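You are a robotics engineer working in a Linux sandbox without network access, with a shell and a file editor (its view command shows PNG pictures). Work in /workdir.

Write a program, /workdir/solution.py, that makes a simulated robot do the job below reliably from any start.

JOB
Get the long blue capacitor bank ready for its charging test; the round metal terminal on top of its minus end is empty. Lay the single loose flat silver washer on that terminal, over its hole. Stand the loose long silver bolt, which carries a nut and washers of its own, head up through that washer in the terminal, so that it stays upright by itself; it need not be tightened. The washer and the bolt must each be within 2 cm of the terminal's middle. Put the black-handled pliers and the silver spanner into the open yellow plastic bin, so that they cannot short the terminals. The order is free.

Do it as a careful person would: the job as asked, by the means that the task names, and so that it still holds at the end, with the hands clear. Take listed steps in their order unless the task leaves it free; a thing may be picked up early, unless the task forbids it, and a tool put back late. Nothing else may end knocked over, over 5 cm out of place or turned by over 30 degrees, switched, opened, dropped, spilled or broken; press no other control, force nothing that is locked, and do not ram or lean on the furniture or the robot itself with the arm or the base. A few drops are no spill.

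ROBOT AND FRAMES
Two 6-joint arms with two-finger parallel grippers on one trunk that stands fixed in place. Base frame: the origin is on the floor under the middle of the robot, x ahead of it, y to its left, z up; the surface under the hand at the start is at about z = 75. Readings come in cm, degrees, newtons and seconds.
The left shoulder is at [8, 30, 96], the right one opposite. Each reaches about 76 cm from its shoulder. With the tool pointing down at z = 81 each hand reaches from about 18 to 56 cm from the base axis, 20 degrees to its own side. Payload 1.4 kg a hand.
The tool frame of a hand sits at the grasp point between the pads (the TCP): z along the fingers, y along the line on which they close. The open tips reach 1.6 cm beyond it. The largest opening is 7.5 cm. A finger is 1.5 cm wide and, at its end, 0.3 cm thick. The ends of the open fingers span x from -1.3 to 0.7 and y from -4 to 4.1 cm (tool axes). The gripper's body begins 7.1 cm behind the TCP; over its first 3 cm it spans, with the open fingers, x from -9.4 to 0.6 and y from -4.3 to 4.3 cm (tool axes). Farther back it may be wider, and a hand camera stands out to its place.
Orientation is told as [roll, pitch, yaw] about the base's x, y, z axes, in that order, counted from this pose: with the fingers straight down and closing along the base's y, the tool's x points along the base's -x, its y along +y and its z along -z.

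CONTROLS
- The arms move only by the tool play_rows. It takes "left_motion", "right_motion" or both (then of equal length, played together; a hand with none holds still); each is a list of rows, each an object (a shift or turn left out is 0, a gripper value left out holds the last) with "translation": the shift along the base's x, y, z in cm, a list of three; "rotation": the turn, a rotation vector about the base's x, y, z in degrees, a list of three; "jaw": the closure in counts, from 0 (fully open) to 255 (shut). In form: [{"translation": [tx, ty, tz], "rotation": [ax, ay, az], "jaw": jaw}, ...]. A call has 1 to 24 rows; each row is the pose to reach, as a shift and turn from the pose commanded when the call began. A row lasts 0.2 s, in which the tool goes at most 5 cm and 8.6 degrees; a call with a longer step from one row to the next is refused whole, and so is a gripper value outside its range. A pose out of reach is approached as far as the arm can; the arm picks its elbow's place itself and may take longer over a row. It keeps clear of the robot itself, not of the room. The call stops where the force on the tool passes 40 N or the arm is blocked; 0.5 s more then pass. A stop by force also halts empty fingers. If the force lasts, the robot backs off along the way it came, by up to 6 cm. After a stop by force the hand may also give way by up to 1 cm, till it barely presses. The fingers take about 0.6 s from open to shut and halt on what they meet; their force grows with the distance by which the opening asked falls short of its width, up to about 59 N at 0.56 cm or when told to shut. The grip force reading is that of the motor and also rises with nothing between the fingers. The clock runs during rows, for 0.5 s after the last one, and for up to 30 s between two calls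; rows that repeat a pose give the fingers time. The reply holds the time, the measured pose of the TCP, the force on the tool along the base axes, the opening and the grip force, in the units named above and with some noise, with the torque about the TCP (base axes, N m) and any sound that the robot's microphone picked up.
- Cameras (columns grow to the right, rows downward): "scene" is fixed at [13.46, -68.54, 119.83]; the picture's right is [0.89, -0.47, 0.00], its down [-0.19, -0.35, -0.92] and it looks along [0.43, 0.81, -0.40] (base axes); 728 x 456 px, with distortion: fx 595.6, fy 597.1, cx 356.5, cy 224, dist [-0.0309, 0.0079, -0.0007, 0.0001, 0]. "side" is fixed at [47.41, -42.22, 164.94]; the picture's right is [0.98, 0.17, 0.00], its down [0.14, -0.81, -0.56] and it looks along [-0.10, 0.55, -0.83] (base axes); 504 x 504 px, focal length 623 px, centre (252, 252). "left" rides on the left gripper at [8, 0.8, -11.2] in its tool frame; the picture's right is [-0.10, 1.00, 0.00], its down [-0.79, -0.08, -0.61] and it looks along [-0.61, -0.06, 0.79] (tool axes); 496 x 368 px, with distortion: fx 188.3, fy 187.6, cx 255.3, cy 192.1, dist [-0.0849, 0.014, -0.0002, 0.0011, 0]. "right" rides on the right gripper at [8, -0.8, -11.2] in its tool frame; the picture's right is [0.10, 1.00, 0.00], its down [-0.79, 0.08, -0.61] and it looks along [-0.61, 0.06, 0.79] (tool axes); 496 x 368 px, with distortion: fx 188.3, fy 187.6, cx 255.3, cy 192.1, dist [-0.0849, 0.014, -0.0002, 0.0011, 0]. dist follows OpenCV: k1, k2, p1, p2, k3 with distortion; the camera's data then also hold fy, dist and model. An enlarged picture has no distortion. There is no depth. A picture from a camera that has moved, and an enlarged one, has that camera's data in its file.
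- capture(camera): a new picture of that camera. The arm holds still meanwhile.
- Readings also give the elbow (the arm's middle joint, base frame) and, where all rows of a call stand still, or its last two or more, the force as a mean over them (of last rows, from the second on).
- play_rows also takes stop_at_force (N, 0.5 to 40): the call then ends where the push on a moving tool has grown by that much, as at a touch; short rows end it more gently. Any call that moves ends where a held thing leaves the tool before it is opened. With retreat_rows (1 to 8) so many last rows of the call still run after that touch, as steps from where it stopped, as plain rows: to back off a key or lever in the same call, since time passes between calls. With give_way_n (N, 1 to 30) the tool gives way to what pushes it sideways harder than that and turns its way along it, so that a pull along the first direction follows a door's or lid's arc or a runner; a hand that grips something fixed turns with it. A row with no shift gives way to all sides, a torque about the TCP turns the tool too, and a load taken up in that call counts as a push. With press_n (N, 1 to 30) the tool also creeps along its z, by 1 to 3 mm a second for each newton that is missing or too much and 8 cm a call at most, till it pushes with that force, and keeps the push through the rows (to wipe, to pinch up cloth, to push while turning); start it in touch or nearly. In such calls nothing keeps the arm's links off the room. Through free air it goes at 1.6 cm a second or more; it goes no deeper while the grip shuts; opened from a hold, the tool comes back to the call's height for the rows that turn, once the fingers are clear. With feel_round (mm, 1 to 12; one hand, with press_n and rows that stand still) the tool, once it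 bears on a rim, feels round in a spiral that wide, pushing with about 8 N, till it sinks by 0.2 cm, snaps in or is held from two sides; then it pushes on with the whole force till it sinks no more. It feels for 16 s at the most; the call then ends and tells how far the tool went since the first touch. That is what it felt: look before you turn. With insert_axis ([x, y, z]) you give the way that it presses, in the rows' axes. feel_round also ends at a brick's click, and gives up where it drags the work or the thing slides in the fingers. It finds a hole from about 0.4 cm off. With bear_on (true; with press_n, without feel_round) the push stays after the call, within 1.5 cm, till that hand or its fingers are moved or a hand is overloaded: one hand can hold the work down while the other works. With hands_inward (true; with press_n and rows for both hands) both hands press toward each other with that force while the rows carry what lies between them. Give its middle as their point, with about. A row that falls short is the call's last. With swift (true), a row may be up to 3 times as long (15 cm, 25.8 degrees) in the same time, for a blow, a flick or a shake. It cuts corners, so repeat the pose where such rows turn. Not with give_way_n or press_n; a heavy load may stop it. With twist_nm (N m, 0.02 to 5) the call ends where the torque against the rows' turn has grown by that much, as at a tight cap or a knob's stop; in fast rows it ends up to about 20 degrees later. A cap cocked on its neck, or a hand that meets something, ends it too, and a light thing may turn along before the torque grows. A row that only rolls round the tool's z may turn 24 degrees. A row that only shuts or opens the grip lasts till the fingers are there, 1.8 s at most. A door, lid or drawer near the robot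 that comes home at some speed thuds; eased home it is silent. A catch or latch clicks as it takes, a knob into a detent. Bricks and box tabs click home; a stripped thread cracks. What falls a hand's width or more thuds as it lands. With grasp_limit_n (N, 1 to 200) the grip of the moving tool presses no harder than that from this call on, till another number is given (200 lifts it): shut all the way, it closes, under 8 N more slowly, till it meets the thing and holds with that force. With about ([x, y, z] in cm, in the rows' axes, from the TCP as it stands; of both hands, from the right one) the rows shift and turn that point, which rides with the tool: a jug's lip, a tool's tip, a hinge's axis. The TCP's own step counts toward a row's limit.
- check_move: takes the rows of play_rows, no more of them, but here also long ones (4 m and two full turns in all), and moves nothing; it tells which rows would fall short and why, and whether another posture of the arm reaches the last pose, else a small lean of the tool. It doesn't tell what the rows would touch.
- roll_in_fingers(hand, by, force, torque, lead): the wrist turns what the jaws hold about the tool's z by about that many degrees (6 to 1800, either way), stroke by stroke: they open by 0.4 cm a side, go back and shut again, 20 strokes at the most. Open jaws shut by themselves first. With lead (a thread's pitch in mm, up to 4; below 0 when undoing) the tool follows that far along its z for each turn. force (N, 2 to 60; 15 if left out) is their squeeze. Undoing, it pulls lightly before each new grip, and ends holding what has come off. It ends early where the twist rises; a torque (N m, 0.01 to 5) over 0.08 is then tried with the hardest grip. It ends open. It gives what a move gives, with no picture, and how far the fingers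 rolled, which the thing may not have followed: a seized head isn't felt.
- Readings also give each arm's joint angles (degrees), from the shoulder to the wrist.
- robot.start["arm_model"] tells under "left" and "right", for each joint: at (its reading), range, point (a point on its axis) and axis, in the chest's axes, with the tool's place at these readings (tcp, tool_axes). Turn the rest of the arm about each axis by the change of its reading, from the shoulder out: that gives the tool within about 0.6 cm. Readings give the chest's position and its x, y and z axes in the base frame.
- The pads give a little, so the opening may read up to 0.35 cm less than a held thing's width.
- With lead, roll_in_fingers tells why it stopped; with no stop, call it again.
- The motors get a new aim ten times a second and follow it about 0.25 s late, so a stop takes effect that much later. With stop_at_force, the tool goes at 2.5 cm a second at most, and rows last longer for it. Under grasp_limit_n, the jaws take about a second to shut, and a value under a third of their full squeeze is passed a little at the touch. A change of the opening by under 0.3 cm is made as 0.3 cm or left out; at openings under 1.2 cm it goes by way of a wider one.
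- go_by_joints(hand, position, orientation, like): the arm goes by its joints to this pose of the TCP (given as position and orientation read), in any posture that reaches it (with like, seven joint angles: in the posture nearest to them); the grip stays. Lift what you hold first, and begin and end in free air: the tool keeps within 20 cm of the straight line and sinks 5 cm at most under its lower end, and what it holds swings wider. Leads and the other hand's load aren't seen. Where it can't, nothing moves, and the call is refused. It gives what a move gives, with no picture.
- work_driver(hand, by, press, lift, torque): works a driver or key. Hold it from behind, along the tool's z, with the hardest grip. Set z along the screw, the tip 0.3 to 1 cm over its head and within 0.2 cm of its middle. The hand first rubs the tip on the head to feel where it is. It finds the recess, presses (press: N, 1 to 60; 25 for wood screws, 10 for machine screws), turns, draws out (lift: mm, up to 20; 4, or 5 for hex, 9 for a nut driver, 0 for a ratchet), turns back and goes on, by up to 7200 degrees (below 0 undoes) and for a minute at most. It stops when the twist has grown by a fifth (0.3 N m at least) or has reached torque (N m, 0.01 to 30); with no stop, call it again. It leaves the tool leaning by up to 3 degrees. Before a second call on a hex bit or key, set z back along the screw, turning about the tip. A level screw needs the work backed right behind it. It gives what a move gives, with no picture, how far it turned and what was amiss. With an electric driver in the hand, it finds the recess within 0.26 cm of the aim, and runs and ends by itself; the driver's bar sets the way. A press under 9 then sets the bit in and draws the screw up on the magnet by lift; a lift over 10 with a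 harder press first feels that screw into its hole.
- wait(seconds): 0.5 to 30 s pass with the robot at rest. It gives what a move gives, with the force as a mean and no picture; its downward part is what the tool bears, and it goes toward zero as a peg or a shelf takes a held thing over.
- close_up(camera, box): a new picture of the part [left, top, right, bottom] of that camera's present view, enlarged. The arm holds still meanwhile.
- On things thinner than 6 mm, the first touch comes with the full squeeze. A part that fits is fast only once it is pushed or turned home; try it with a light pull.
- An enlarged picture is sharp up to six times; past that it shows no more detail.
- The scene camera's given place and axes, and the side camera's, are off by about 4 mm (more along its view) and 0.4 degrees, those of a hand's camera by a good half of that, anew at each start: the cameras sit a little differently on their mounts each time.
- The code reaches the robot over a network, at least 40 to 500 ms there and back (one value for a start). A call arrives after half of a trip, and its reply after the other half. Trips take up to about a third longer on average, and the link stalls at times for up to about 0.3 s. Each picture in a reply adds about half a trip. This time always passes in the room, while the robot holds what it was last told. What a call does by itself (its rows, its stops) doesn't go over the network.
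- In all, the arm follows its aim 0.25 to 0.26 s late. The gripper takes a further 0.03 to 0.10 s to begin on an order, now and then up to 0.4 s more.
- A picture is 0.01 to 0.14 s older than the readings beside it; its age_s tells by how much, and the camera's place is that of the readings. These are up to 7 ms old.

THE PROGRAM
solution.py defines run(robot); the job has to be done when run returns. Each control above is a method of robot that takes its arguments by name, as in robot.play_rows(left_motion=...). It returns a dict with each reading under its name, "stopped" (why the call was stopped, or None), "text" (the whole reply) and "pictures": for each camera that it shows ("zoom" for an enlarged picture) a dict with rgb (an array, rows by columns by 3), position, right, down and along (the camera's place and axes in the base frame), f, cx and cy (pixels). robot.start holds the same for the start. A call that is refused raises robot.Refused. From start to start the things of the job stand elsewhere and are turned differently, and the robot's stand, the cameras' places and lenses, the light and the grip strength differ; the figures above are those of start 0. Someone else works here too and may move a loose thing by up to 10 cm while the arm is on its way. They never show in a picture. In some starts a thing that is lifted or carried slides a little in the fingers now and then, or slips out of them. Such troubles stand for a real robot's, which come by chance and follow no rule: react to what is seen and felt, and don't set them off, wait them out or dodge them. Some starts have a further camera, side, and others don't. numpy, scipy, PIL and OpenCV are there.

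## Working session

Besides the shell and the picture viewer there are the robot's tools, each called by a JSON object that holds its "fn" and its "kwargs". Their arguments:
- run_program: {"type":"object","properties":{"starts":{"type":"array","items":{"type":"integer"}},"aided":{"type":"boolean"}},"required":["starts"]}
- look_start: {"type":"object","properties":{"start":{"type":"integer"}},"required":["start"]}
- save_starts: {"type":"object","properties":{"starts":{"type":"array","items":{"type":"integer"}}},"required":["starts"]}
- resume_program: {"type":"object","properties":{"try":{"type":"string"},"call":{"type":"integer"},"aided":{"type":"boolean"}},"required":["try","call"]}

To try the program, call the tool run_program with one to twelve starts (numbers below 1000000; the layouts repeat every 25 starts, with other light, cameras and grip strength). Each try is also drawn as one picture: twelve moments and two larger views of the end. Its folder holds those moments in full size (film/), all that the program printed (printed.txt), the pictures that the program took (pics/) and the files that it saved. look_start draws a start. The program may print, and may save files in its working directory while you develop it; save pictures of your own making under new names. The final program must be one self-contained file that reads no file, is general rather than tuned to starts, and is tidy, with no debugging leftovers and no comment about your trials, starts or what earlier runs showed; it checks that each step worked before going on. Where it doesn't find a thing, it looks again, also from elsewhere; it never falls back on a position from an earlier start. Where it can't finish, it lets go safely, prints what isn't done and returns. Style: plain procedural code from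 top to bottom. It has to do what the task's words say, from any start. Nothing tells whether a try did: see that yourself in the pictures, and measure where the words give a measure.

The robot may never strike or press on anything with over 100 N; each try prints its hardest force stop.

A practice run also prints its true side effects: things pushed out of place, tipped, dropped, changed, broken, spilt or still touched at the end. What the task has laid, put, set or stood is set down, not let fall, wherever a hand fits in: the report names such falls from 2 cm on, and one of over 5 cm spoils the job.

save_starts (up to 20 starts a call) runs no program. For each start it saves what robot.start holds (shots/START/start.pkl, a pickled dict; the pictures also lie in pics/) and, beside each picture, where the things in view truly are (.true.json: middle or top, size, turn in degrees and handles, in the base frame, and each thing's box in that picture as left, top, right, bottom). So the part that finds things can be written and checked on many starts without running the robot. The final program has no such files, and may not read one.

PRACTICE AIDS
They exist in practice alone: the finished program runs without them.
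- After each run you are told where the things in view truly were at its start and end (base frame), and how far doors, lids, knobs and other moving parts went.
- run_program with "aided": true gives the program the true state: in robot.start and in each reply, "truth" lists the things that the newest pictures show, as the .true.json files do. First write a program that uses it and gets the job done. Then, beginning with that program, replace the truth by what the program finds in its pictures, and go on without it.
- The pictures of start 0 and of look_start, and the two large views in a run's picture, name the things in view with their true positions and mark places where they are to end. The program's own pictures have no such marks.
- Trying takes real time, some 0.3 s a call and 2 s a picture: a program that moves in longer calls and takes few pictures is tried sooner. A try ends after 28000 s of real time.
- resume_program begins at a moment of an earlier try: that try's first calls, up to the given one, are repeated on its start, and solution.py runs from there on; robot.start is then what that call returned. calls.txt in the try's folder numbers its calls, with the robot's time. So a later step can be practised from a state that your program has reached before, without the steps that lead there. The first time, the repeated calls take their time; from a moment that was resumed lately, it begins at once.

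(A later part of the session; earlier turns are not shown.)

```bash
cd /workdir && wc -l src/*.py dev/*.py && cat src/a_head.py src/b_arm.py src/c_cam.py
```

```text
   114 src/a_head.py
   212 src/b_arm.py
   187 src/c_cam.py
    88 src/d_fit.py
    89 src/e_things.py
    86 src/f_find.py
   137 src/g_plan.py
    53 src/h_room.py
    93 src/i_see.py
   193 src/j_steps.py
    45 dev/base.py
     7 dev/binfit.py
    70 dev/cal1.py
    57 dev/cal2.py
    44 dev/dbg.py
    32 dev/e1.py
    12 dev/e10.py
     8 dev/e11.py
    13 dev/e2.py
    30 dev/e3.py
    36 dev/e4.py
    46 dev/e5.py
    13 dev/e6.py
    57 dev/e7.py
    17 dev/e8.py
    23 dev/e9.py
     7 dev/f1.py
    10 dev/f2.py
    31 dev/f3.py
    27 dev/fit.py
    33 dev/fittest.py
     6 dev/g1.py
    13 dev/g2.py
    39 dev/h.py
    29 dev/lib.py
    40 dev/mv.py
    32 dev/plantest.py
    16 dev/pnp0.py
    12 dev/pt2.py
    10 dev/reach.py
    17 dev/recal.py
    14 dev/rect.py
    39 dev/refine.py
    73 dev/sfm.py
    12 dev/v.py
  2222 total
"""Washer and bolt onto the bank's empty terminal; pliers and spanner into the bin.

Lengths are in cm and angles in degrees. A pose is a pair (position, rotation matrix), or a
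pair of arrays of them. Poses are true ones, in the base frame, unless they are called "read".
"""
from contextlib import suppress
from types import SimpleNamespace

import cv2
import numpy as np
from scipy.optimize import least_squares
from scipy.spatial.transform import Rotation

UP = np.array([0.0, 0.0, 1.0])
TOOL_DOWN = np.diag([-1.0, 1.0, -1.0])
JOINTS = [0, 1, 3, 4, 5, 6]                                 # the third reading is a dummy
JOINT_LAG = np.array([0.17, 0.6, 0.35, 0.4, 0.3, 0.3])      # how far friction holds a joint back
FULL_OPENING = 7.5
TIP = np.array([0.48, 0.0, 1.6])                            # the fingertips' corner toward the camera, tool frame
BENCH = 75.0
CRUISE = 101.0                                              # at this height a hand and its load clear everything
WASHER_HEIGHT = 0.25
TERMINAL = np.array([16.8, 0.0, 14.3])                      # from the middle of the bank's foot
THREAD_PITCH = 0.125


class Failed(Exception):
    """A step could not be done."""


class NoWay(Failed):
    """No pose was found for something; nothing has moved."""


class Slipped(Failed):
    """A thing is not, or no longer, in the fingers."""


# ---------------------------------------------------------------- geometry

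def turn(vector):
    return cv2.Rodrigues(np.radians(np.asarray(vector, float)))[0]


def turn_vector(rotation):
    return Rotation.from_matrix(rotation).as_rotvec(degrees=True)


def stacked(*parts):
    return np.stack(np.broadcast_arrays(*parts), axis=-1).astype(float)


def swung(yaw, pitch=0.0, roll=0.0):
    return Rotation.from_euler("ZYX", stacked(yaw, -pitch, roll), degrees=True).as_matrix()


def attitude(yaw, pitch=0.0, roll=0.0):
    """Tool rotation; with pitch the fingers lean from straight down toward the heading yaw."""
    return swung(yaw, pitch, roll) @ TOOL_DOWN


def heading(yaw):
    return np.array([np.cos(np.radians(yaw)), np.sin(np.radians(yaw)), 0.0])


def bearing(vector):
    return np.degrees(np.arctan2(vector[1], vector[0]))


def unit(vector):
    return vector / np.linalg.norm(vector, axis=-1, keepdims=True)


def nearest_rotation(columns):
    u, _, v = np.linalg.svd(np.array(columns, float).T)
    return u @ v


def compose(outer, inner):
    return outer[0] + (outer[1] @ inner[0][..., None])[..., 0], outer[1] @ inner[1]


def invert(pose):
    back = pose[1].swapaxes(-1, -2)
    return -(back @ pose[0][..., None])[..., 0], back


def placed(pose, points):
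    return pose[0][..., None, :] + np.asarray(points, float) @ pose[1].swapaxes(-1, -2)


def by_tip(point, rotation):
    """The tool pose that has the fingertips at a point."""
    return point - rotation @ TIP, rotation


def lifted(pose, rise):
    return pose[0] + rise * UP, pose[1]


def turned(pose, centre, angle):
    """The pose turned about the plumb line through a centre."""
    rotation = swung(angle)
    return centre + (pose[0] - centre) @ rotation.T, rotation @ pose[1]


def between(start, end, step, swing):
    """Poses from start (left out) to end on a straight line."""
    shift, vector = end[0] - start[0], turn_vector(end[1] @ start[1].T)
    count = int(max(np.linalg.norm(shift) / step, np.linalg.norm(vector) / swing)) + 1
    return [(start[0] + shift * k / count, turn(vector * k / count) @ start[1])
            for k in range(1, count + 1)]


# ---------------------------------------------------------------- arms

def make_hand(robot, name):
    start = robot.start
    model = start["arm_model"][name]
    chest, axes = np.array(start["chest position"]), nearest_rotation(start["chest axes"])
    hand = SimpleNamespace(
        robot=robot, name=name, side=1 if name == "left" else -1, reading=start,
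        home=np.array(model["at"])[JOINTS], limits=np.array(model["range"])[JOINTS],
        pivots=np.array(model["point"])[JOINTS] @ axes.T + chest,
        axes=unit(np.array(model["axis"])[JOINTS] @ axes.T),
        tcp=axes @ model["tcp"] + chest, tool=axes @ nearest_rotation(model["tool_axes"]),
        zeros=np.zeros(6), offsets=np.zeros(6), sag=np.zeros(6), base_shift=np.zeros(3),
        mount_shift=np.zeros(3), mount_turn=np.eye(3), load=None)
    wrist = hand.pivots[5] + hand.axes[5] * ((hand.pivots[4] - hand.pivots[5]) @ hand.axes[5])
    hand.wrist = hand.tool.T @ (wrist - hand.tcp)
    hand.links = np.linalg.norm(np.diff([*hand.pivots[1:4], wrist], axis=0), axis=1)
    hand.zeros = hand.home - inverse(hand, (hand.tcp, hand.tool))
    hand.limits[2, 0] = hand.zeros[2] + 12                  # short of a straight elbow
    hand.aim = position, rotation = read_pose(hand)
    picture = start["pictures"][name]
    hand.lens = {key: picture[key] for key in ("f", "fy", "cx", "cy", "dist")}
    hand.frame = picture["rgb"].shape[1::-1]
    hand.camera = (rotation.T @ (picture["position"] - position), rotation.T @ picture_axes(picture))
    return hand


def read_pose(hand):
    angles = hand.reading[hand.name + "_orientation"]
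    return (np.array(hand.reading[hand.name + "_position"], float),
            Rotation.from_euler("xyz", angles, degrees=True).as_matrix() @ TOOL_DOWN)


def read_joints(hand):
    return np.array(hand.reading[hand.name + "_joint angles"])[JOINTS]


def opening(hand):
    return hand.reading[hand.name + "_width"]


def forward(hand, joints):
    """Tool pose, and each joint's pivot and axis, at these joint angles."""
    rotation, shift, pivots, axes = np.eye(3), np.zeros(3), [], []
    for pivot, axis, angle in zip(hand.pivots, hand.axes, joints - hand.home):
        pivots.append(rotation @ pivot + shift)
        axes.append(rotation @ axis)
        rotation = rotation @ turn(axis * angle)
        shift = pivots[-1] - rotation @ pivot
    return rotation @ hand.tcp + shift, rotation @ hand.tool, np.array(pivots), np.array(axes)


def inverse(hand, pose):
    """Joint angles for a pose, whatever their limits."""
    position, rotation = pose
    upper, fore, short = hand.links
    x, y, z = np.moveaxis(position + rotation @ hand.wrist - hand.pivots[0], -1, 0)
    swing = np.arctan2(y, x)
    outward, across = ((rotation[..., :2, :] * stacked(np.cos(angle), np.sin(angle))[..., None]).sum(-2)
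                       for angle in (swing, swing + np.pi / 2))
    lean = np.arctan2(outward[..., 2], -rotation[..., 2, 2])
    shoulder = hand.pivots[1] - hand.pivots[0]
    out = np.hypot(x, y) - np.hypot(*shoulder[:2]) - short * np.sin(lean)
    up = z - shoulder[2] + short * np.cos(lean)
    bend = np.arccos(np.clip((out ** 2 + up ** 2 - upper ** 2 - fore ** 2) / (2 * upper * fore), -1, 1))
    lift = np.arctan2(out, up) - np.arctan2(fore * np.sin(bend), upper + fore * np.cos(bend))
    return hand.zeros + np.degrees(stacked(
        -hand.side * swing, lift, bend, -lean - lift - bend,
        hand.side * np.arcsin(across[..., 2]), -hand.side * np.arctan2(across[..., 0], across[..., 1])))


def pose_error(hand, joints):
    """Shift and turn from the read pose of the tool to its true pose at these joint readings."""
    position, rotation, pivots, axes = forward(hand, joints)
    hand_weight = position + rotation @ [-4.4, 0, -14]
    load = np.cross(hand_weight - pivots, axes)[:, 2] / 40
    true_position, true_rotation = forward(hand, joints + hand.offsets + hand.sag * load)[:2]
    return true_position + hand.base_shift - position, true_rotation @ rotation.T


def to_true(hand, pose, joints):
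    shift, rotation = pose_error(hand, joints)
    return pose[0] + shift, rotation @ pose[1]


def rough_joints(hand, pose):
    """The joint readings, within a degree, at which the tool truly has a pose."""
    return inverse(hand, (pose[0] - hand.base_shift, pose[1])) - hand.offsets


def to_read(hand, pose):
    """The read pose at which the tool truly has this pose."""
    joints = rough_joints(hand, pose)
    for _ in range(2):
        shift, rotation = pose_error(hand, joints)
        read = (pose[0] - shift, rotation.T @ pose[1])
        joints = inverse(hand, read)
    return read


def reach_margin(hand, pose):
    """Degrees left to the nearest joint limit at a pose; negative where it is out of reach."""
    joints = rough_joints(hand, pose)
    return np.minimum(joints - hand.limits[:, 0], hand.limits[:, 1] - joints).min(-1)


def raised(hand, pose, rise):
    """The pose higher up, leaned away from the shoulder as far as wrist and elbow need it there."""
    position = pose[0] + rise * UP
    across = unit(np.cross(position - hand.pivots[0], UP))
    lean = np.zeros_like(across[..., :1])
    for step in (16, 16, 8, 4, 2, 1, 0.5, 0):
        rotation = Rotation.from_rotvec(across * (lean + step), degrees=True).as_matrix() @ pose[1]
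        joints = rough_joints(hand, (position, rotation))
        short = (joints[..., 3:4] > hand.limits[3, 1] - 5) | (joints[..., 2:3] < hand.limits[2, 0] + 8)
        lean += step * short
    return position, rotation


def tool_pose(hand):
    return to_true(hand, read_pose(hand), read_joints(hand))


def aimed_pose(hand):
    return to_true(hand, hand.aim, inverse(hand, hand.aim))


def play(hand, poses, jaw=None, **options):
    """Sends read poses as rows."""
    for first in range(0, len(poses), 24):
        rows = [{"translation": (position - hand.aim[0]).tolist(),
                 "rotation": turn_vector(rotation @ hand.aim[1].T).tolist(),
                 **({} if jaw is None else {"jaw": jaw})}
                for position, rotation in poses[first:first + 24]]
        try:
            hand.reading = hand.robot.play_rows(**{hand.name + "_motion": rows}, **options)
        except hand.robot.Refused as reason:
            raise Failed(f"a move of the {hand.name} arm was refused: {reason}")
        if hand.reading["stopped"] or "out of reach" in hand.reading["text"]:
            hand.aim = read_pose(hand)
            trouble = Slipped if hand.load and opening(hand) < hand.load.width[0] else Failed
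            raise trouble(f"the {hand.name} arm stopped: {hand.reading['stopped'] or 'out of reach'}")
        hand.aim = poses[first + len(rows) - 1]


def move(hand, *waypoints, step=3.0):
    """Goes on straight lines through true poses. In slow moves each joint is led by as much as it lags."""
    poses = [hand.aim]
    for waypoint in waypoints:
        if reach_margin(hand, waypoint) < -1:
            raise NoWay(f"a pose is out of the {hand.name} arm's reach")
        poses += between(poses[-1], to_read(hand, waypoint), step, min(7.0, 4 * step))
    rows = poses[1:]
    if step <= 1:
        joints = np.array([inverse(hand, pose) for pose in poses])
        leads = JOINT_LAG * np.clip(np.diff(joints, axis=0) / (0.07 * step), -1, 1)
        rows = [forward(hand, angles)[:2] for angles in joints[1:] + leads]
        rows += rows[-1:]
    play(hand, rows + poses[-1:])


def climb(hand, pose, height):
    """Poses from this one straight up to a height."""
    rise = max(height - pose[0][2], 0)
    return [pose] + [raised(hand, pose, part) for part in np.linspace(0, rise, int(np.ceil(rise / 2.5)) + 1)[1:]]


def travel(hand, goal, height=CRUISE, step=3.0):
    """Goes up to a height, across by the joints, and down to the goal."""
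    up, down = climb(hand, aimed_pose(hand), height), climb(hand, goal, height)[::-1]
    across = [forward(hand, joints)[:2] for joints in np.linspace(inverse(hand, up[-1]), inverse(hand, down[0]), 6)]
    across = [raised(hand, pose, max(height - pose[0][2], 0)) for pose in across[1:-1]]
    move(hand, *up[1:], *across, *down, step=step)


def come_to_rest(hand):
    for _ in range(8):
        before = read_pose(hand)[0]
        hand.reading = hand.robot.wait(seconds=0.5)
        if np.linalg.norm(read_pose(hand)[0] - before) < 0.04:
            return


def settle(hand, pose, point=TIP, tolerance=(0.06, 0.12), tries=6):
    """Goes to a pose and nudges the joints past their friction till a point of the tool is in its place.

    The tolerances are sideways and in height. Returns what is left of the way.
    """
    move(hand, pose, step=1.0)
    read, push, before = hand.aim, JOINT_LAG, None
    goal = inverse(hand, read)
    for attempt in range(tries + 1):
        position, rotation = read_pose(hand)
        left = read[0] + read[1] @ point - position - rotation @ point
        if attempt == tries or (np.hypot(*left[:2]) < tolerance[0] and abs(left[2]) < tolerance[1]):
            return left
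        behind = goal - inverse(hand, (position, rotation))
        if attempt:
            stuck = (behind * before > 0) & (np.abs(behind) > 0.08)
            push = np.clip(push * np.where(stuck, 1.2, 0.85), 0.6 * JOINT_LAG, 2 * JOINT_LAG)
        before = behind
        beyond = forward(hand, goal + np.sign(behind) * push * (np.abs(behind) > 0.08))[:2]
        play(hand, between(read, beyond, 1.0, 3.0) + [beyond, read])


def set_jaw(hand, width, force=200):
    """Opens or shuts the fingers to a width, pressing no harder than the force."""
    jaw = int(round(255 * (1 - width / FULL_OPENING)))
    play(hand, [hand.aim] * 4, jaw=jaw, grasp_limit_n=force)
    return opening(hand)


# ---------------------------------------------------------------- cameras

def picture_axes(picture):
    return nearest_rotation([picture["right"], picture["down"], picture["along"]])


def make_view(picture):
    return SimpleNamespace(
        rgb=picture["rgb"], position=np.array(picture["position"], float), axes=picture_axes(picture),
        focal=np.array([picture["f"], picture.get("fy", picture["f"])]),
        centre=np.array([picture["cx"], picture["cy"]]) - 0.5, dist=np.array(picture.get("dist", np.zeros(5))),
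        hand=None)


def camera_pose(hand, tool):
    mount = TIP + hand.mount_turn @ (hand.camera[0] + hand.mount_shift - TIP)
    return tool[0] + tool[1] @ mount, tool[1] @ hand.mount_turn @ hand.camera[1]


def place_view(view):
    """Gives a hand camera's view the true poses of the tool and of the camera."""
    view.tool = to_true(view.hand, view.read, view.joints)
    view.position, view.axes = camera_pose(view.hand, view.tool)


def hand_view(hand, picture):
    view = make_view(picture)
    rotation = view.axes @ hand.camera[1].T
    view.hand, view.joints, view.opening = hand, read_joints(hand), opening(hand)
    view.read = (view.position - rotation @ hand.camera[0], rotation)
    place_view(view)
    return view


def look(hand, target=None, radius=0.0):
    """A picture from the hand's camera: the whole view, or enlarged to a radius round a target."""
    come_to_rest(hand)
    if target is None:
        return hand_view(hand, hand.robot.capture(camera=hand.name)["pictures"][hand.name])
    position, axes = camera_pose(hand, tool_pose(hand))
    whole = SimpleNamespace(
        position=position, axes=axes, focal=np.array([hand.lens["f"], hand.lens["fy"]]),
        centre=np.array([hand.lens["cx"], hand.lens["cy"]]), dist=np.array(hand.lens["dist"]))
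    frame = np.array(hand.frame, float)
    height = hand.lens["f"] * radius / np.linalg.norm(target - whole.position)
    half = frame / frame[1] * np.clip(height, frame[1] / 12, frame[1] / 2.05)
    middle = np.clip(project(whole, target), half, frame - half)
    box = [int(round(edge)) for edge in (*(middle - half), *(middle + half))]
    return hand_view(hand, hand.robot.close_up(camera=hand.name, box=box)["pictures"]["zoom"])


def project(view, points):
    """Pixels of points; those behind the camera or far outside its view land far off the picture."""
    local = (points - view.position) @ view.axes
    plane = local[..., :2] / np.maximum(local[..., 2:], 1e-3)
    if view.dist.any():
        k1, k2, p1, p2 = view.dist[:4]
        plane = np.clip(plane, -3, 3)
        x, y = plane[..., 0], plane[..., 1]
        r2 = x * x + y * y
        gain = 1 + k1 * r2 + k2 * r2 * r2
        plane = np.stack([x * gain + 2 * p1 * x * y + p2 * (r2 + 2 * x * x),
                          y * gain + 2 * p2 * x * y + p1 * (r2 + 2 * y * y)], axis=-1)
    return np.clip(plane * view.focal + view.centre, -9999, 9999)


def sight_lines(view, pixels):
    """Directions of pixels in the camera's own axes, scaled to a depth of one."""
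    plane = (np.asarray(pixels, float).reshape(-1, 1, 2) - view.centre) / view.focal
    plane = cv2.undistortPointsIter(plane, np.eye(3), view.dist, None, None, (3, 30, 1e-9))
    return np.c_[plane.reshape(-1, 2), np.ones(len(plane))]


def at_height(view, pixels, height):
    lines = sight_lines(view, pixels) @ view.axes.T
    return view.position + lines * (height - view.position[2]) / lines[:, 2:]


# ---------------------------------------------------------------- calibration

# Finger sections in the tool frame: z, x of the edge away from the camera, thickness.
FINGER = np.array([[1.6, -0.62, 0.3], [0.2, -1.8, 0.55], [-1.8, -3.6, 1.2], [-3.7, -5.8, 1.9], [-5.5, -9.2, 2.6]])


def own_hand_mask(view):
    """255 where a hand camera sees the room, 0 where it sees its own gripper."""
    mask = np.full(view.rgb.shape[:2], 255, np.uint8)
    if view.hand is None:
        return mask
    parts = [[(x, y, z) for x in (-9.4, 0.6) for y in (-6.0, 6.0) for z in (-6.3, -10.5)],
             [(x, y, z) for x in (-7.5, -1.0) for y in (-3.5, 3.5) for z in (-10.0, -17.0)]]
    for side in (-1, 1):
        corners = [[(x, side * (view.opening / 2 + y), z) for x in (back, TIP[0] + 0.04) for y in (-0.04, thick + 0.05)]
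                   for z, back, thick in FINGER + [0.04, 0, 0]]
        parts += [upper + lower for upper, lower in zip(corners, corners[1:])]
    for part in parts:
        pixels = project(view, view.tool[0] + np.array(part) @ view.tool[1].T)
        cv2.fillConvexPoly(mask, cv2.convexHull(np.int32(pixels)), 0)
    return cv2.erode(mask, np.ones((5, 5), np.uint8))


def feature_matches(views):
    """Rows of: both views' numbers, both sight lines, and the match's uncertainty in pixels."""
    sift, features, rows = cv2.SIFT_create(contrastThreshold=0.02, enable_precise_upscale=True), [], []
    for view in views:
        grey = (255 * (cv2.cvtColor(view.rgb, cv2.COLOR_RGB2GRAY) / 255) ** 0.6).astype(np.uint8)
        points, words = sift.detectAndCompute(grey, own_hand_mask(view))
        features.append((sight_lines(view, [point.pt for point in points]),
                         np.sqrt(words / words.sum(1, keepdims=True)), np.array([point.size for point in points])))
    for i, (lines_i, words_i, sizes_i) in enumerate(features):
        for j, (lines_j, words_j, sizes_j) in enumerate(features[:i]):
            likeness = words_i @ words_j.T
            best, ranked = likeness.argmax(1), np.sort(likeness, axis=1)
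            clear = 1 - ranked[:, -1] < 0.5 * (1 - ranked[:, -2])
            a = np.flatnonzero(clear & (likeness.argmax(0)[best] == np.arange(len(best))))
            if len(a) >= 12:
                b = best[a]
                rows.append(np.c_[[i] * len(a), [j] * len(a), lines_i[a], lines_j[b],
                                  0.3 + 0.025 * (sizes_i[a] + sizes_j[b])])
    return np.vstack(rows) if rows else np.zeros((0, 9))


def calibrate(hands, views):
    """Finds the joint offsets, sag and camera mounts with which the views' sight lines meet."""
    matches = feature_matches(views)
    first, second = matches[:, 0].astype(int), matches[:, 1].astype(int)

    def apply(values):
        for hand, own in zip(hands, values.reshape(len(hands), -1)):
            hand.offsets = own[:6] * [0.5, 0.7, 0.8, 3, 3, 3]
            hand.sag = np.r_[0, [0.42, 0.78, 2.3, 1.6] + own[6:10] * [0.15, 0.3, 0.5, 0.4], 0]
            hand.mount_turn = turn(0.2 * own[10:13])
            hand.base_shift = np.zeros(3)
            hand.base_shift = 0.25 * own[13:16] - pose_error(hand, hand.home)[0]
        for view in views:
            place_view(view)

    def misses(values):
        apply(values)
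        positions, axes = np.array([view.position for view in views]), np.array([view.axes for view in views])
        a = np.einsum("nij,nj->ni", axes[first], matches[:, 2:5])
        b = np.einsum("nij,nj->ni", axes[second], matches[:, 5:8])
        base = positions[second] - positions[first]
        across_a, across_b = np.cross(base, a), np.cross(base, b)
        spread = np.sqrt((across_a ** 2).sum(1) + (across_b ** 2).sum(1))
        return (across_a * b).sum(1) / spread * views[0].focal[0] / matches[:, 8]

    def residuals(values, scale):
        miss = misses(values)
        return np.r_[np.sign(miss) * scale * np.sqrt(np.log1p((miss / scale) ** 2)) / 2, values]

    values = np.zeros(16 * len(hands))
    for scale, tolerance in ((10, 1e-2), (3, 1e-3), (1, 1e-5)):
        values = least_squares(residuals, values, args=(scale,), ftol=tolerance).x
    met = np.abs(misses(values)) < 1.5
    owner = np.array([hands.index(view.hand) for view in views])
    return [int((met & (owner[first] == k) & (owner[second] == k)).sum()) for k in range(len(hands))]


# Survey poses of the left hand (x, y, z, yaw, pitch, roll); the right hand's are mirrored.
SURVEY = [(30, 30, 100, 0, 0, 0), (30, 19, 100, -10, 0, 0), (27, 7, 100, -25, 3, 0), (32, 12, 100, -55, 8, 0),
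          (37, 19, 101, -30, 14, 10), (44, 18, 99, -15, 36, 0), (43, 7, 102, -15, 26, -8), (37, 9, 100, 18, 15, 0),
          (32, 14, 100, 45, 8, 0), (26, 22, 98, 12, 14, 0)]


def survey(hand, rise):
    """Pictures of the bench from many sides. On the way, measures where the camera sits on the hand."""
    side, views, tips = hand.side, [], []
    for number, (x, y, z, yaw, pitch, roll) in enumerate(SURVEY):
        pose = np.array([x, side * y, z], float), attitude(side * yaw, pitch, side * roll)
        move(hand, raised(hand, pose, rise), step=4.0)
        views.append(look(hand))
        if number in (2, 5, 6):
            tips.append(look(hand, views[-1].tool[0], 4.0))
    shift, share = fit_outline(tips, fingertip_outline, np.zeros(3), [0.25] * 3, masked=False)
    if share < 0.4:
        raise Failed(f"the {hand.name} camera does not show the fingertips")
    hand.mount_shift = hand.mount_shift + shift
    park(hand)
    return views


def park(hand):
    travel(hand, (np.array([28.0, hand.side * 32, CRUISE]), attitude(0, 10)), step=4.0)
    set_jaw(hand, FULL_OPENING)
```

```bash
cd /workdir && cat src/d_fit.py src/e_things.py src/f_find.py
```

```text
# ---------------------------------------------------------------- outlines

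def edge_field(rgb, blur=1.2):
    """For each pixel, how clear an edge is there, as a vector at twice the angle of its normal."""
    shade = cv2.GaussianBlur(np.sqrt(rgb.astype(np.float32) + 4), (0, 0), blur)
    dx, dy = cv2.Sobel(shade, cv2.CV_32F, 1, 0), cv2.Sobel(shade, cv2.CV_32F, 0, 1)
    field = np.dstack([(dx * dx - dy * dy).sum(2), 2 * (dx * dy).sum(2)])
    strength = np.sqrt(np.linalg.norm(field, axis=2)) + 1e-4
    ridge = cv2.morphologyEx(strength, cv2.MORPH_TOPHAT, np.ones((9, 9), np.uint8)) + 1e-4
    peak = cv2.dilate(ridge, np.ones((5, 5), np.uint8))
    grain = max(np.percentile(strength, 40), 0.15)
    return field * ((ridge / strength) ** 2 / (peak * np.hypot(peak, 8 * grain)))[..., None]


def strokes(*lines):
    """The short strokes, as pairs of points, that make up some lines of points."""
    return np.concatenate([np.stack([line[:-1], line[1:]], axis=1) for line in lines])


def polyline(corners, counts):
    corners = np.array(corners, float)
    return np.vstack([np.linspace(a, b, count, endpoint=False)
                      for a, b, count in zip(corners, corners[1:], np.resize(counts, len(corners) - 1))] + [corners[-1:]])


def arc(view, centre, axis, radius, start=-180, end=180):
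    """Part of a circle; its angles count from the side that faces the camera."""
    across = unit(np.cross(axis, view.position - centre))
    angles = np.radians(np.linspace(start, end, (end - start) // 8 + 1))[:, None]
    return centre + radius * (np.cos(angles) * np.cross(across, axis) + np.sin(angles) * across)


def flanks(view, start, end, radius, count):
    """The two lines that bound a rod in a view."""
    across = radius * unit(np.cross(end - start, view.position - start))
    return [np.linspace(start, end, count) + side * across for side in (-1, 1)]


def outline_pixels(view, outline):
    """Middles of an outline's strokes in a view, and their normals in the form of an edge field.

    Strokes that look very short there count for less.
    """
    ends = project(view, outline)
    x, y = (ends[:, 1] - ends[:, 0] + 1e-6).T
    weights = np.minimum(np.hypot(x, y), 8)
    return ends.mean(1), np.c_[y * y - x * x, -2 * x * y] * (weights / weights.mean() / (x * x + y * y))[:, None]


def sample(field, pixels):
    return cv2.remap(field, np.float32(pixels), None, cv2.INTER_LINEAR)


def fit_outline(views, outline, start, spread, masked=True):
    """Searches round the start for the values with which outline(values, view) lies on the views' edges.

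    Returns them, and the share of the visible outline that finds an edge.
    """
    random = np.random.default_rng(0)
    masks = [np.float32(own_hand_mask(view) > 0 if masked else np.ones(view.rgb.shape[:2])) for view in views]
    fields = [edge_field(view.rgb) * mask[..., None] for view, mask in zip(views, masks)]
    start, steps = np.array(start, float), np.diag(np.array(spread, float))
    crowd, leader = random.normal(size=(12000, len(start))), np.zeros(len(start))
    for blur in (3.0, 2.5, 2.0, 1.5, 1.0, 0.7, 0.4, 0.2):
        scores, stiffness = -0.001 * (crowd ** 2).sum(1), 4 * np.eye(len(start))
        for view, field in zip(views, fields):
            values = start + leader @ steps
            pixels, normals = outline_pixels(view, outline(values, view))
            slopes = np.array([project(view, outline(values + step / 10, view)).mean(1) - pixels for step in steps]) * 10
            soft = cv2.GaussianBlur(field, (0, 0), blur) * np.hypot(1, blur / 1.2) if blur > 0.8 else field
            found = sample(soft, pixels + np.tensordot(crowd - leader, slopes, 1))
            scores += found.reshape(len(crowd), -1) @ normals.ravel() / len(pixels) / len(views)
            angles = np.arctan2(normals[:, 1], normals[:, 0]) / 2
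            across = slopes[..., 0] * np.cos(angles) + slopes[..., 1] * np.sin(angles)
            stiffness += across @ across.T / len(pixels) / len(views) / blur ** 2
        best = crowd[np.argsort(-scores)[:30]]
        leader = best[0]
        crowd = np.repeat(best, 80, axis=0)
        crowd += random.multivariate_normal(0 * leader, np.linalg.inv(stiffness), len(crowd))
        crowd[::80] = best
    values, found, seen = start + np.median(best, axis=0) @ steps, 0, 0
    for view, field, mask in zip(views, fields, masks):
        pixels, normals = outline_pixels(view, outline(values, view))
        found += (sample(field, pixels[None])[0] * normals).sum()
        seen += max(sample(mask, pixels[None])[0] @ np.hypot(*normals.T), len(pixels) / 3)
    return values, found / seen


# ---------------------------------------------------------------- things

def fingertip_outline(shift, view):
    lines = [polyline([(0.47, 0.31, 1.45), (0.48, 0.53, 0.2)], 16), polyline([(0.48, 0.12, 1.6), (0.48, 0.23, 1.6)], 6),
             polyline([(0.2, 0.01, 1.58), (-0.62, 0.01, 1.6), (-1.38, 0.0, 0.7)], 8)]
    lines = [(line + [0, view.opening / 2, 0]) * [1, side, 1] for line in lines for side in (-1, 1)]
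    return view.tool[0] + (strokes(*lines) - shift) @ view.tool[1].T


# A thing's place is given by seven values: its origin, the two slopes of its upright axis, its heading
# and, for the pliers, by how much their handles are pressed together.

def values_pose(values):
    axis = unit(np.r_[values[3:5], 1.0])
    ahead = unit(np.cross(heading(values[5] + 90), axis))
    return values[:3], np.c_[ahead, np.cross(axis, ahead), axis]


def pose_values(pose, shut):
    position, rotation = pose
    return np.r_[position, rotation[:2, 2] / rotation[2, 2], bearing(rotation[:, 0]), shut]


def mirrored(*lines):
    return [line * [1, side, 1] for line in lines for side in (-1, 1)]


def washer_outline(values, view):
    """The origin is the middle of its top face."""
    top, axis = values[:3], values_pose(values)[1][:, 2]
    rounded, low = top - 0.025 * axis, top - WASHER_HEIGHT * axis
    return strokes(arc(view, top, axis, 1.19, 88, 272), arc(view, rounded, axis, 1.187, -72, 72),
                   arc(view, low, axis, 1.203, -88, 88), arc(view, top, axis, 0.621, -88, 88),
                   arc(view, rounded, axis, 0.634, 112, 248), arc(view, low, axis, 0.624, 132, 228))


def terminal_outline(values, view):
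    """The origin is the mouth of its hole."""
    top, axis = values[:3], values_pose(values)[1][:, 2]
    return strokes(arc(view, top, axis, 1.033, -96, 96), arc(view, top, axis, 1.04, 96, 264),
                   arc(view, top - 0.062 * axis, axis, 1.101, -96, 96),
                   arc(view, top, axis, 0.41, -88, 88), arc(view, top, axis, 0.4, 92, 268))


def bolt_outline(values, view):
    """The origin is its tip; it heads toward a corner of its head."""
    tip, rotation = pose = values_pose(values)
    axis = rotation[:, 2]
    hexagon = placed(pose, [0.7 * heading(60 * k) + 6.71 * UP for k in range(7)])
    return np.concatenate([
        strokes(arc(view, tip + 0.92 * axis, axis, 1.35, -136, 136), arc(view, tip + 0.66 * axis, axis, 1.35, -48, 48),
                *flanks(view, tip + 2.4 * axis, tip + 4.8 * axis, 0.38, 12),
                arc(view, tip + 6.16 * axis, axis, 0.875, -96, 96), polyline(hexagon, 4)),
        strokes(arc(view, tip + 6.8 * axis, axis, 0.525))[::2]])


def ring(x, z, radius, start=-180, end=180):
    return np.array([[x, 0, z] + radius * heading(angle) for angle in range(start, end + 1, 15)])


PLIERS_HALF = strokes(
    polyline([(4.85, -0.5, 0.22), (4.2, -0.82, 0.22), (3.2, -1.12, 0.23), (1.75, -1.26, 0.38), (0.6, -1.23, 0.44)], 4),
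    polyline([(-0.7, 1.2, 0.25), (-1.8, 1.12, 0.35), (-2.85, 1.51, 0.07), (-3.7, 1.9, 0.03), (-5.7, 2.61, 0.08),
              (-7.7, 3.08, 0.08), (-9.2, 3.2, 0), (-10.7, 3.13, -0.08), (-11.37, 2.73, -0.2), (-11.47, 2.12, -0.1),
              (-10.7, 1.82, -0.13), (-9.2, 1.96, 0), (-7.7, 1.85, 0.09), (-5.7, 1.39, 0), (-3.7, 0.78, -0.15),
              (-3.05, 0.6, 0), (-1.25, 0.29, 0.2)], 4), ring(0, 0.5, 1.15, 90, 180), ring(0, 0.5, 0.5, 0, 180))
SPANNER_LINES = strokes(
    *mirrored(polyline([(-6.2, 0.66, 0), (-4.5, 0.58, 0), (0, 0.6, 0), (3, 0.68, 0), (4.7, 0.72, 0), (6, 0.89, 0)], 6)),
    ring(-7.55, 0.37, 1.02), ring(-7.55, 0.37, 0.72), ring(7.42, 0.1, 1.45, 75, 300) + [0, 0.18, 0],
    polyline([(8.3, 1.12, 0.1), (6.98, 0.8, 0.1), (6.85, 0, 0.1), (7.3, -0.56, 0.1), (8.65, -0.18, 0.1)], [5, 3, 3, 5]))
BIN_LINES = strokes(*mirrored(
    polyline([(11.5, 0, 6.9), (11.5, 6, 6.9), (11.5, 6, 12.5), (11.5, 7.2, 12.5), (-11.5, 7.2, 12.5), (-11.5, 0, 12.5)],
             [8, 8, 2, 24, 8]),
    polyline([(11.2, 0, 0), (11.2, 6.9, 0), (-11.2, 6.9, 0), (-11.2, 0, 0)], [4, 12, 4])))


def pliers_outline(values, view):
    """The origin is their pivot; they head toward their jaws."""
    return placed(values_pose(values), np.concatenate(mirrored(PLIERS_HALF @ turn([0, 0, values[6] / 2]).T)))


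def spanner_outline(values, view):
    """The origin is the middle of its shank; it heads toward its open end."""
    return placed(values_pose(values), SPANNER_LINES)


def bin_outline(values, view):
    """The origin is the middle of its foot; it heads toward its low front."""
    return placed(values_pose(values), BIN_LINES)


# ---------------------------------------------------------------- searching the bench

PLAN_CORNER, PLAN_SIZE = np.array([16.0, -50.0]), (58, 115)     # the part of the bench that is searched


def plan_pixels(view, height, scale):
    """Where the cells of a plan of the bench, at a height, lie in a view."""
    cells = np.moveaxis(np.mgrid[:PLAN_SIZE[0] + 1, :PLAN_SIZE[1] + 1], 0, -1) + PLAN_CORNER
    pixels = np.float32(project(view, np.dstack([cells, np.full(cells.shape[:2], height)])))
    rows, columns = np.float32(np.mgrid[:PLAN_SIZE[0] * scale, :PLAN_SIZE[1] * scale] / scale)
    return cv2.remap(pixels, columns, rows, cv2.INTER_LINEAR)


def yellow(rgb):
    red, green, blue = np.moveaxis(cv2.blur(rgb, (3, 3)) + 2.0, -1, 0)
    return (blue < 0.5 * green) & (green > 0.4 * red + 1.2 * np.minimum(blue, 0.2 * red)) & (green < 1.15 * red)


def blue(rgb):
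    red, green, blue = np.moveaxis(cv2.blur(rgb, (3, 3)) + 2.0, -1, 0)
    return (blue > 1.3 * red) & (blue > 1.15 * green)


def footprint(views, colour, size):
    """The likeliest place of an upright block of a colour and size, as (score, values)."""
    layers = [np.dstack([colour(view.rgb) * own_hand_mask(view), own_hand_mask(view)]) for view in views]
    solid = 1.0
    for level in np.linspace(1.0, size[2] - 1.0, 4):
        votes = sum(sample(layer, plan_pixels(view, BENCH + level, 2)) / 255 for view, layer in zip(views, layers))
        solid = np.minimum(solid, votes[..., 0] / (votes[..., 1] + 0.5))
    cells, places = np.moveaxis(np.mgrid[-46:47, -46:47], 0, -1) / 2, []
    for angle in range(0, 180, 2):
        outside = (np.abs(cells @ turn([0, 0, angle])[:2, :2]) - np.array(size[:2]) / 2).max(2)
        body, margin = np.clip(0.5 - 2 * outside, 0, 1), (outside > 0.5) & (outside < 3)
        scores = cv2.filter2D(solid ** 2, -1, body / body.sum() - margin / margin.sum(), borderType=cv2.BORDER_REPLICATE)
        cell = np.unravel_index(scores.argmax(), scores.shape)
        places.append((scores[cell], np.r_[np.array(cell) / 2 + PLAN_CORNER, BENCH, 0, 0, angle, 0]))
    return max(places, key=lambda place: place[0])


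def plan_edges(views, height, scale):
    """The edges that the views agree on in a level plane."""
    total, weights = 0, 0.5
    for view in views:
        pixels = plan_pixels(view, height, scale)
        weight = sample(np.float32(cv2.erode(own_hand_mask(view), None, borderValue=0) > 0), pixels)
        detail = np.abs(np.linalg.det(np.stack(np.gradient(pixels, axis=(0, 1)), axis=-1)))
        weight *= np.minimum(detail, 1.5)
        if height < BENCH + 3:
            weight *= 1 - sample(np.float32(yellow(view.rgb) | blue(view.rgb)), pixels)
        total = total + edge_field(sample(view.rgb, pixels), 0.8) * weight[..., None]
        weights = weights + weight
    return cv2.GaussianBlur(total / weights[..., None], (0, 0), 0.8)


def search(views, thing, scale=6):
    """The likeliest places of a thing in some views, best first."""
    overhead = SimpleNamespace(position=np.array([-300.0, 0.0, 1000.0]))
    fields, best, best_heading = {}, -1, 0
    for angle in thing.headings:
        lines = thing.outline(np.array([0, 0, thing.height, 0, 0, angle, 0], float), overhead)
        lines = lines[np.abs(lines[:, 0, 2] - lines[:, 1, 2]) < 0.15]
        x, y = (lines[:, 1, :2] - lines[:, 0, :2]).T
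        normals = np.c_[x * x - y * y, -2 * x * y] / np.hypot(x, y)[:, None]
        levels, scores = np.round(lines[:, 0, 2] / 3), 0
        for level in set(levels):
            own = levels == level
            if level not in fields:
                field = plan_edges(views, BENCH + lines[own, :, 2].mean(), scale)
                fields[level] = *cv2.split(field), (field ** 2).sum(2)
            half = int(np.abs(lines[own, :, :2]).max() * scale) + scale
            stencil = np.zeros((2 * half + 1, 2 * half + 1, 3), np.float32)
            cells = np.rint(np.linspace(*lines[own, :, :2].swapaxes(0, 1), 9)[1::2] * scale).astype(int) + half
            np.add.at(stencil[..., :2], (cells[..., 0], cells[..., 1]), normals[own] / 4)
            stencil[..., 2] = cv2.dilate(np.float32(stencil.any(2)), cv2.getStructuringElement(cv2.MORPH_ELLIPSE, (9, 9)))
            sums = [cv2.filter2D(fields[level][k], -1, stencil[..., k]) for k in range(3)]
            scores += (sums[0] + sums[1]) / np.sqrt(sums[2] / stencil[..., 2].sum() + 0.05 ** 2)
        scores /= np.hypot(x, y).sum()
        best_heading, best = np.where(scores > best, angle, best_heading), np.maximum(scores, best)
    peaks = np.argwhere(best == cv2.dilate(best, np.ones((2 * scale + 1,) * 2, np.uint8)))
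    return [np.r_[np.array(cell) / scale + PLAN_CORNER, BENCH + thing.height, 0, 0, best_heading[cell], 0]
            for cell in sorted(map(tuple, peaks), key=lambda cell: -best[cell])[:5]]
```

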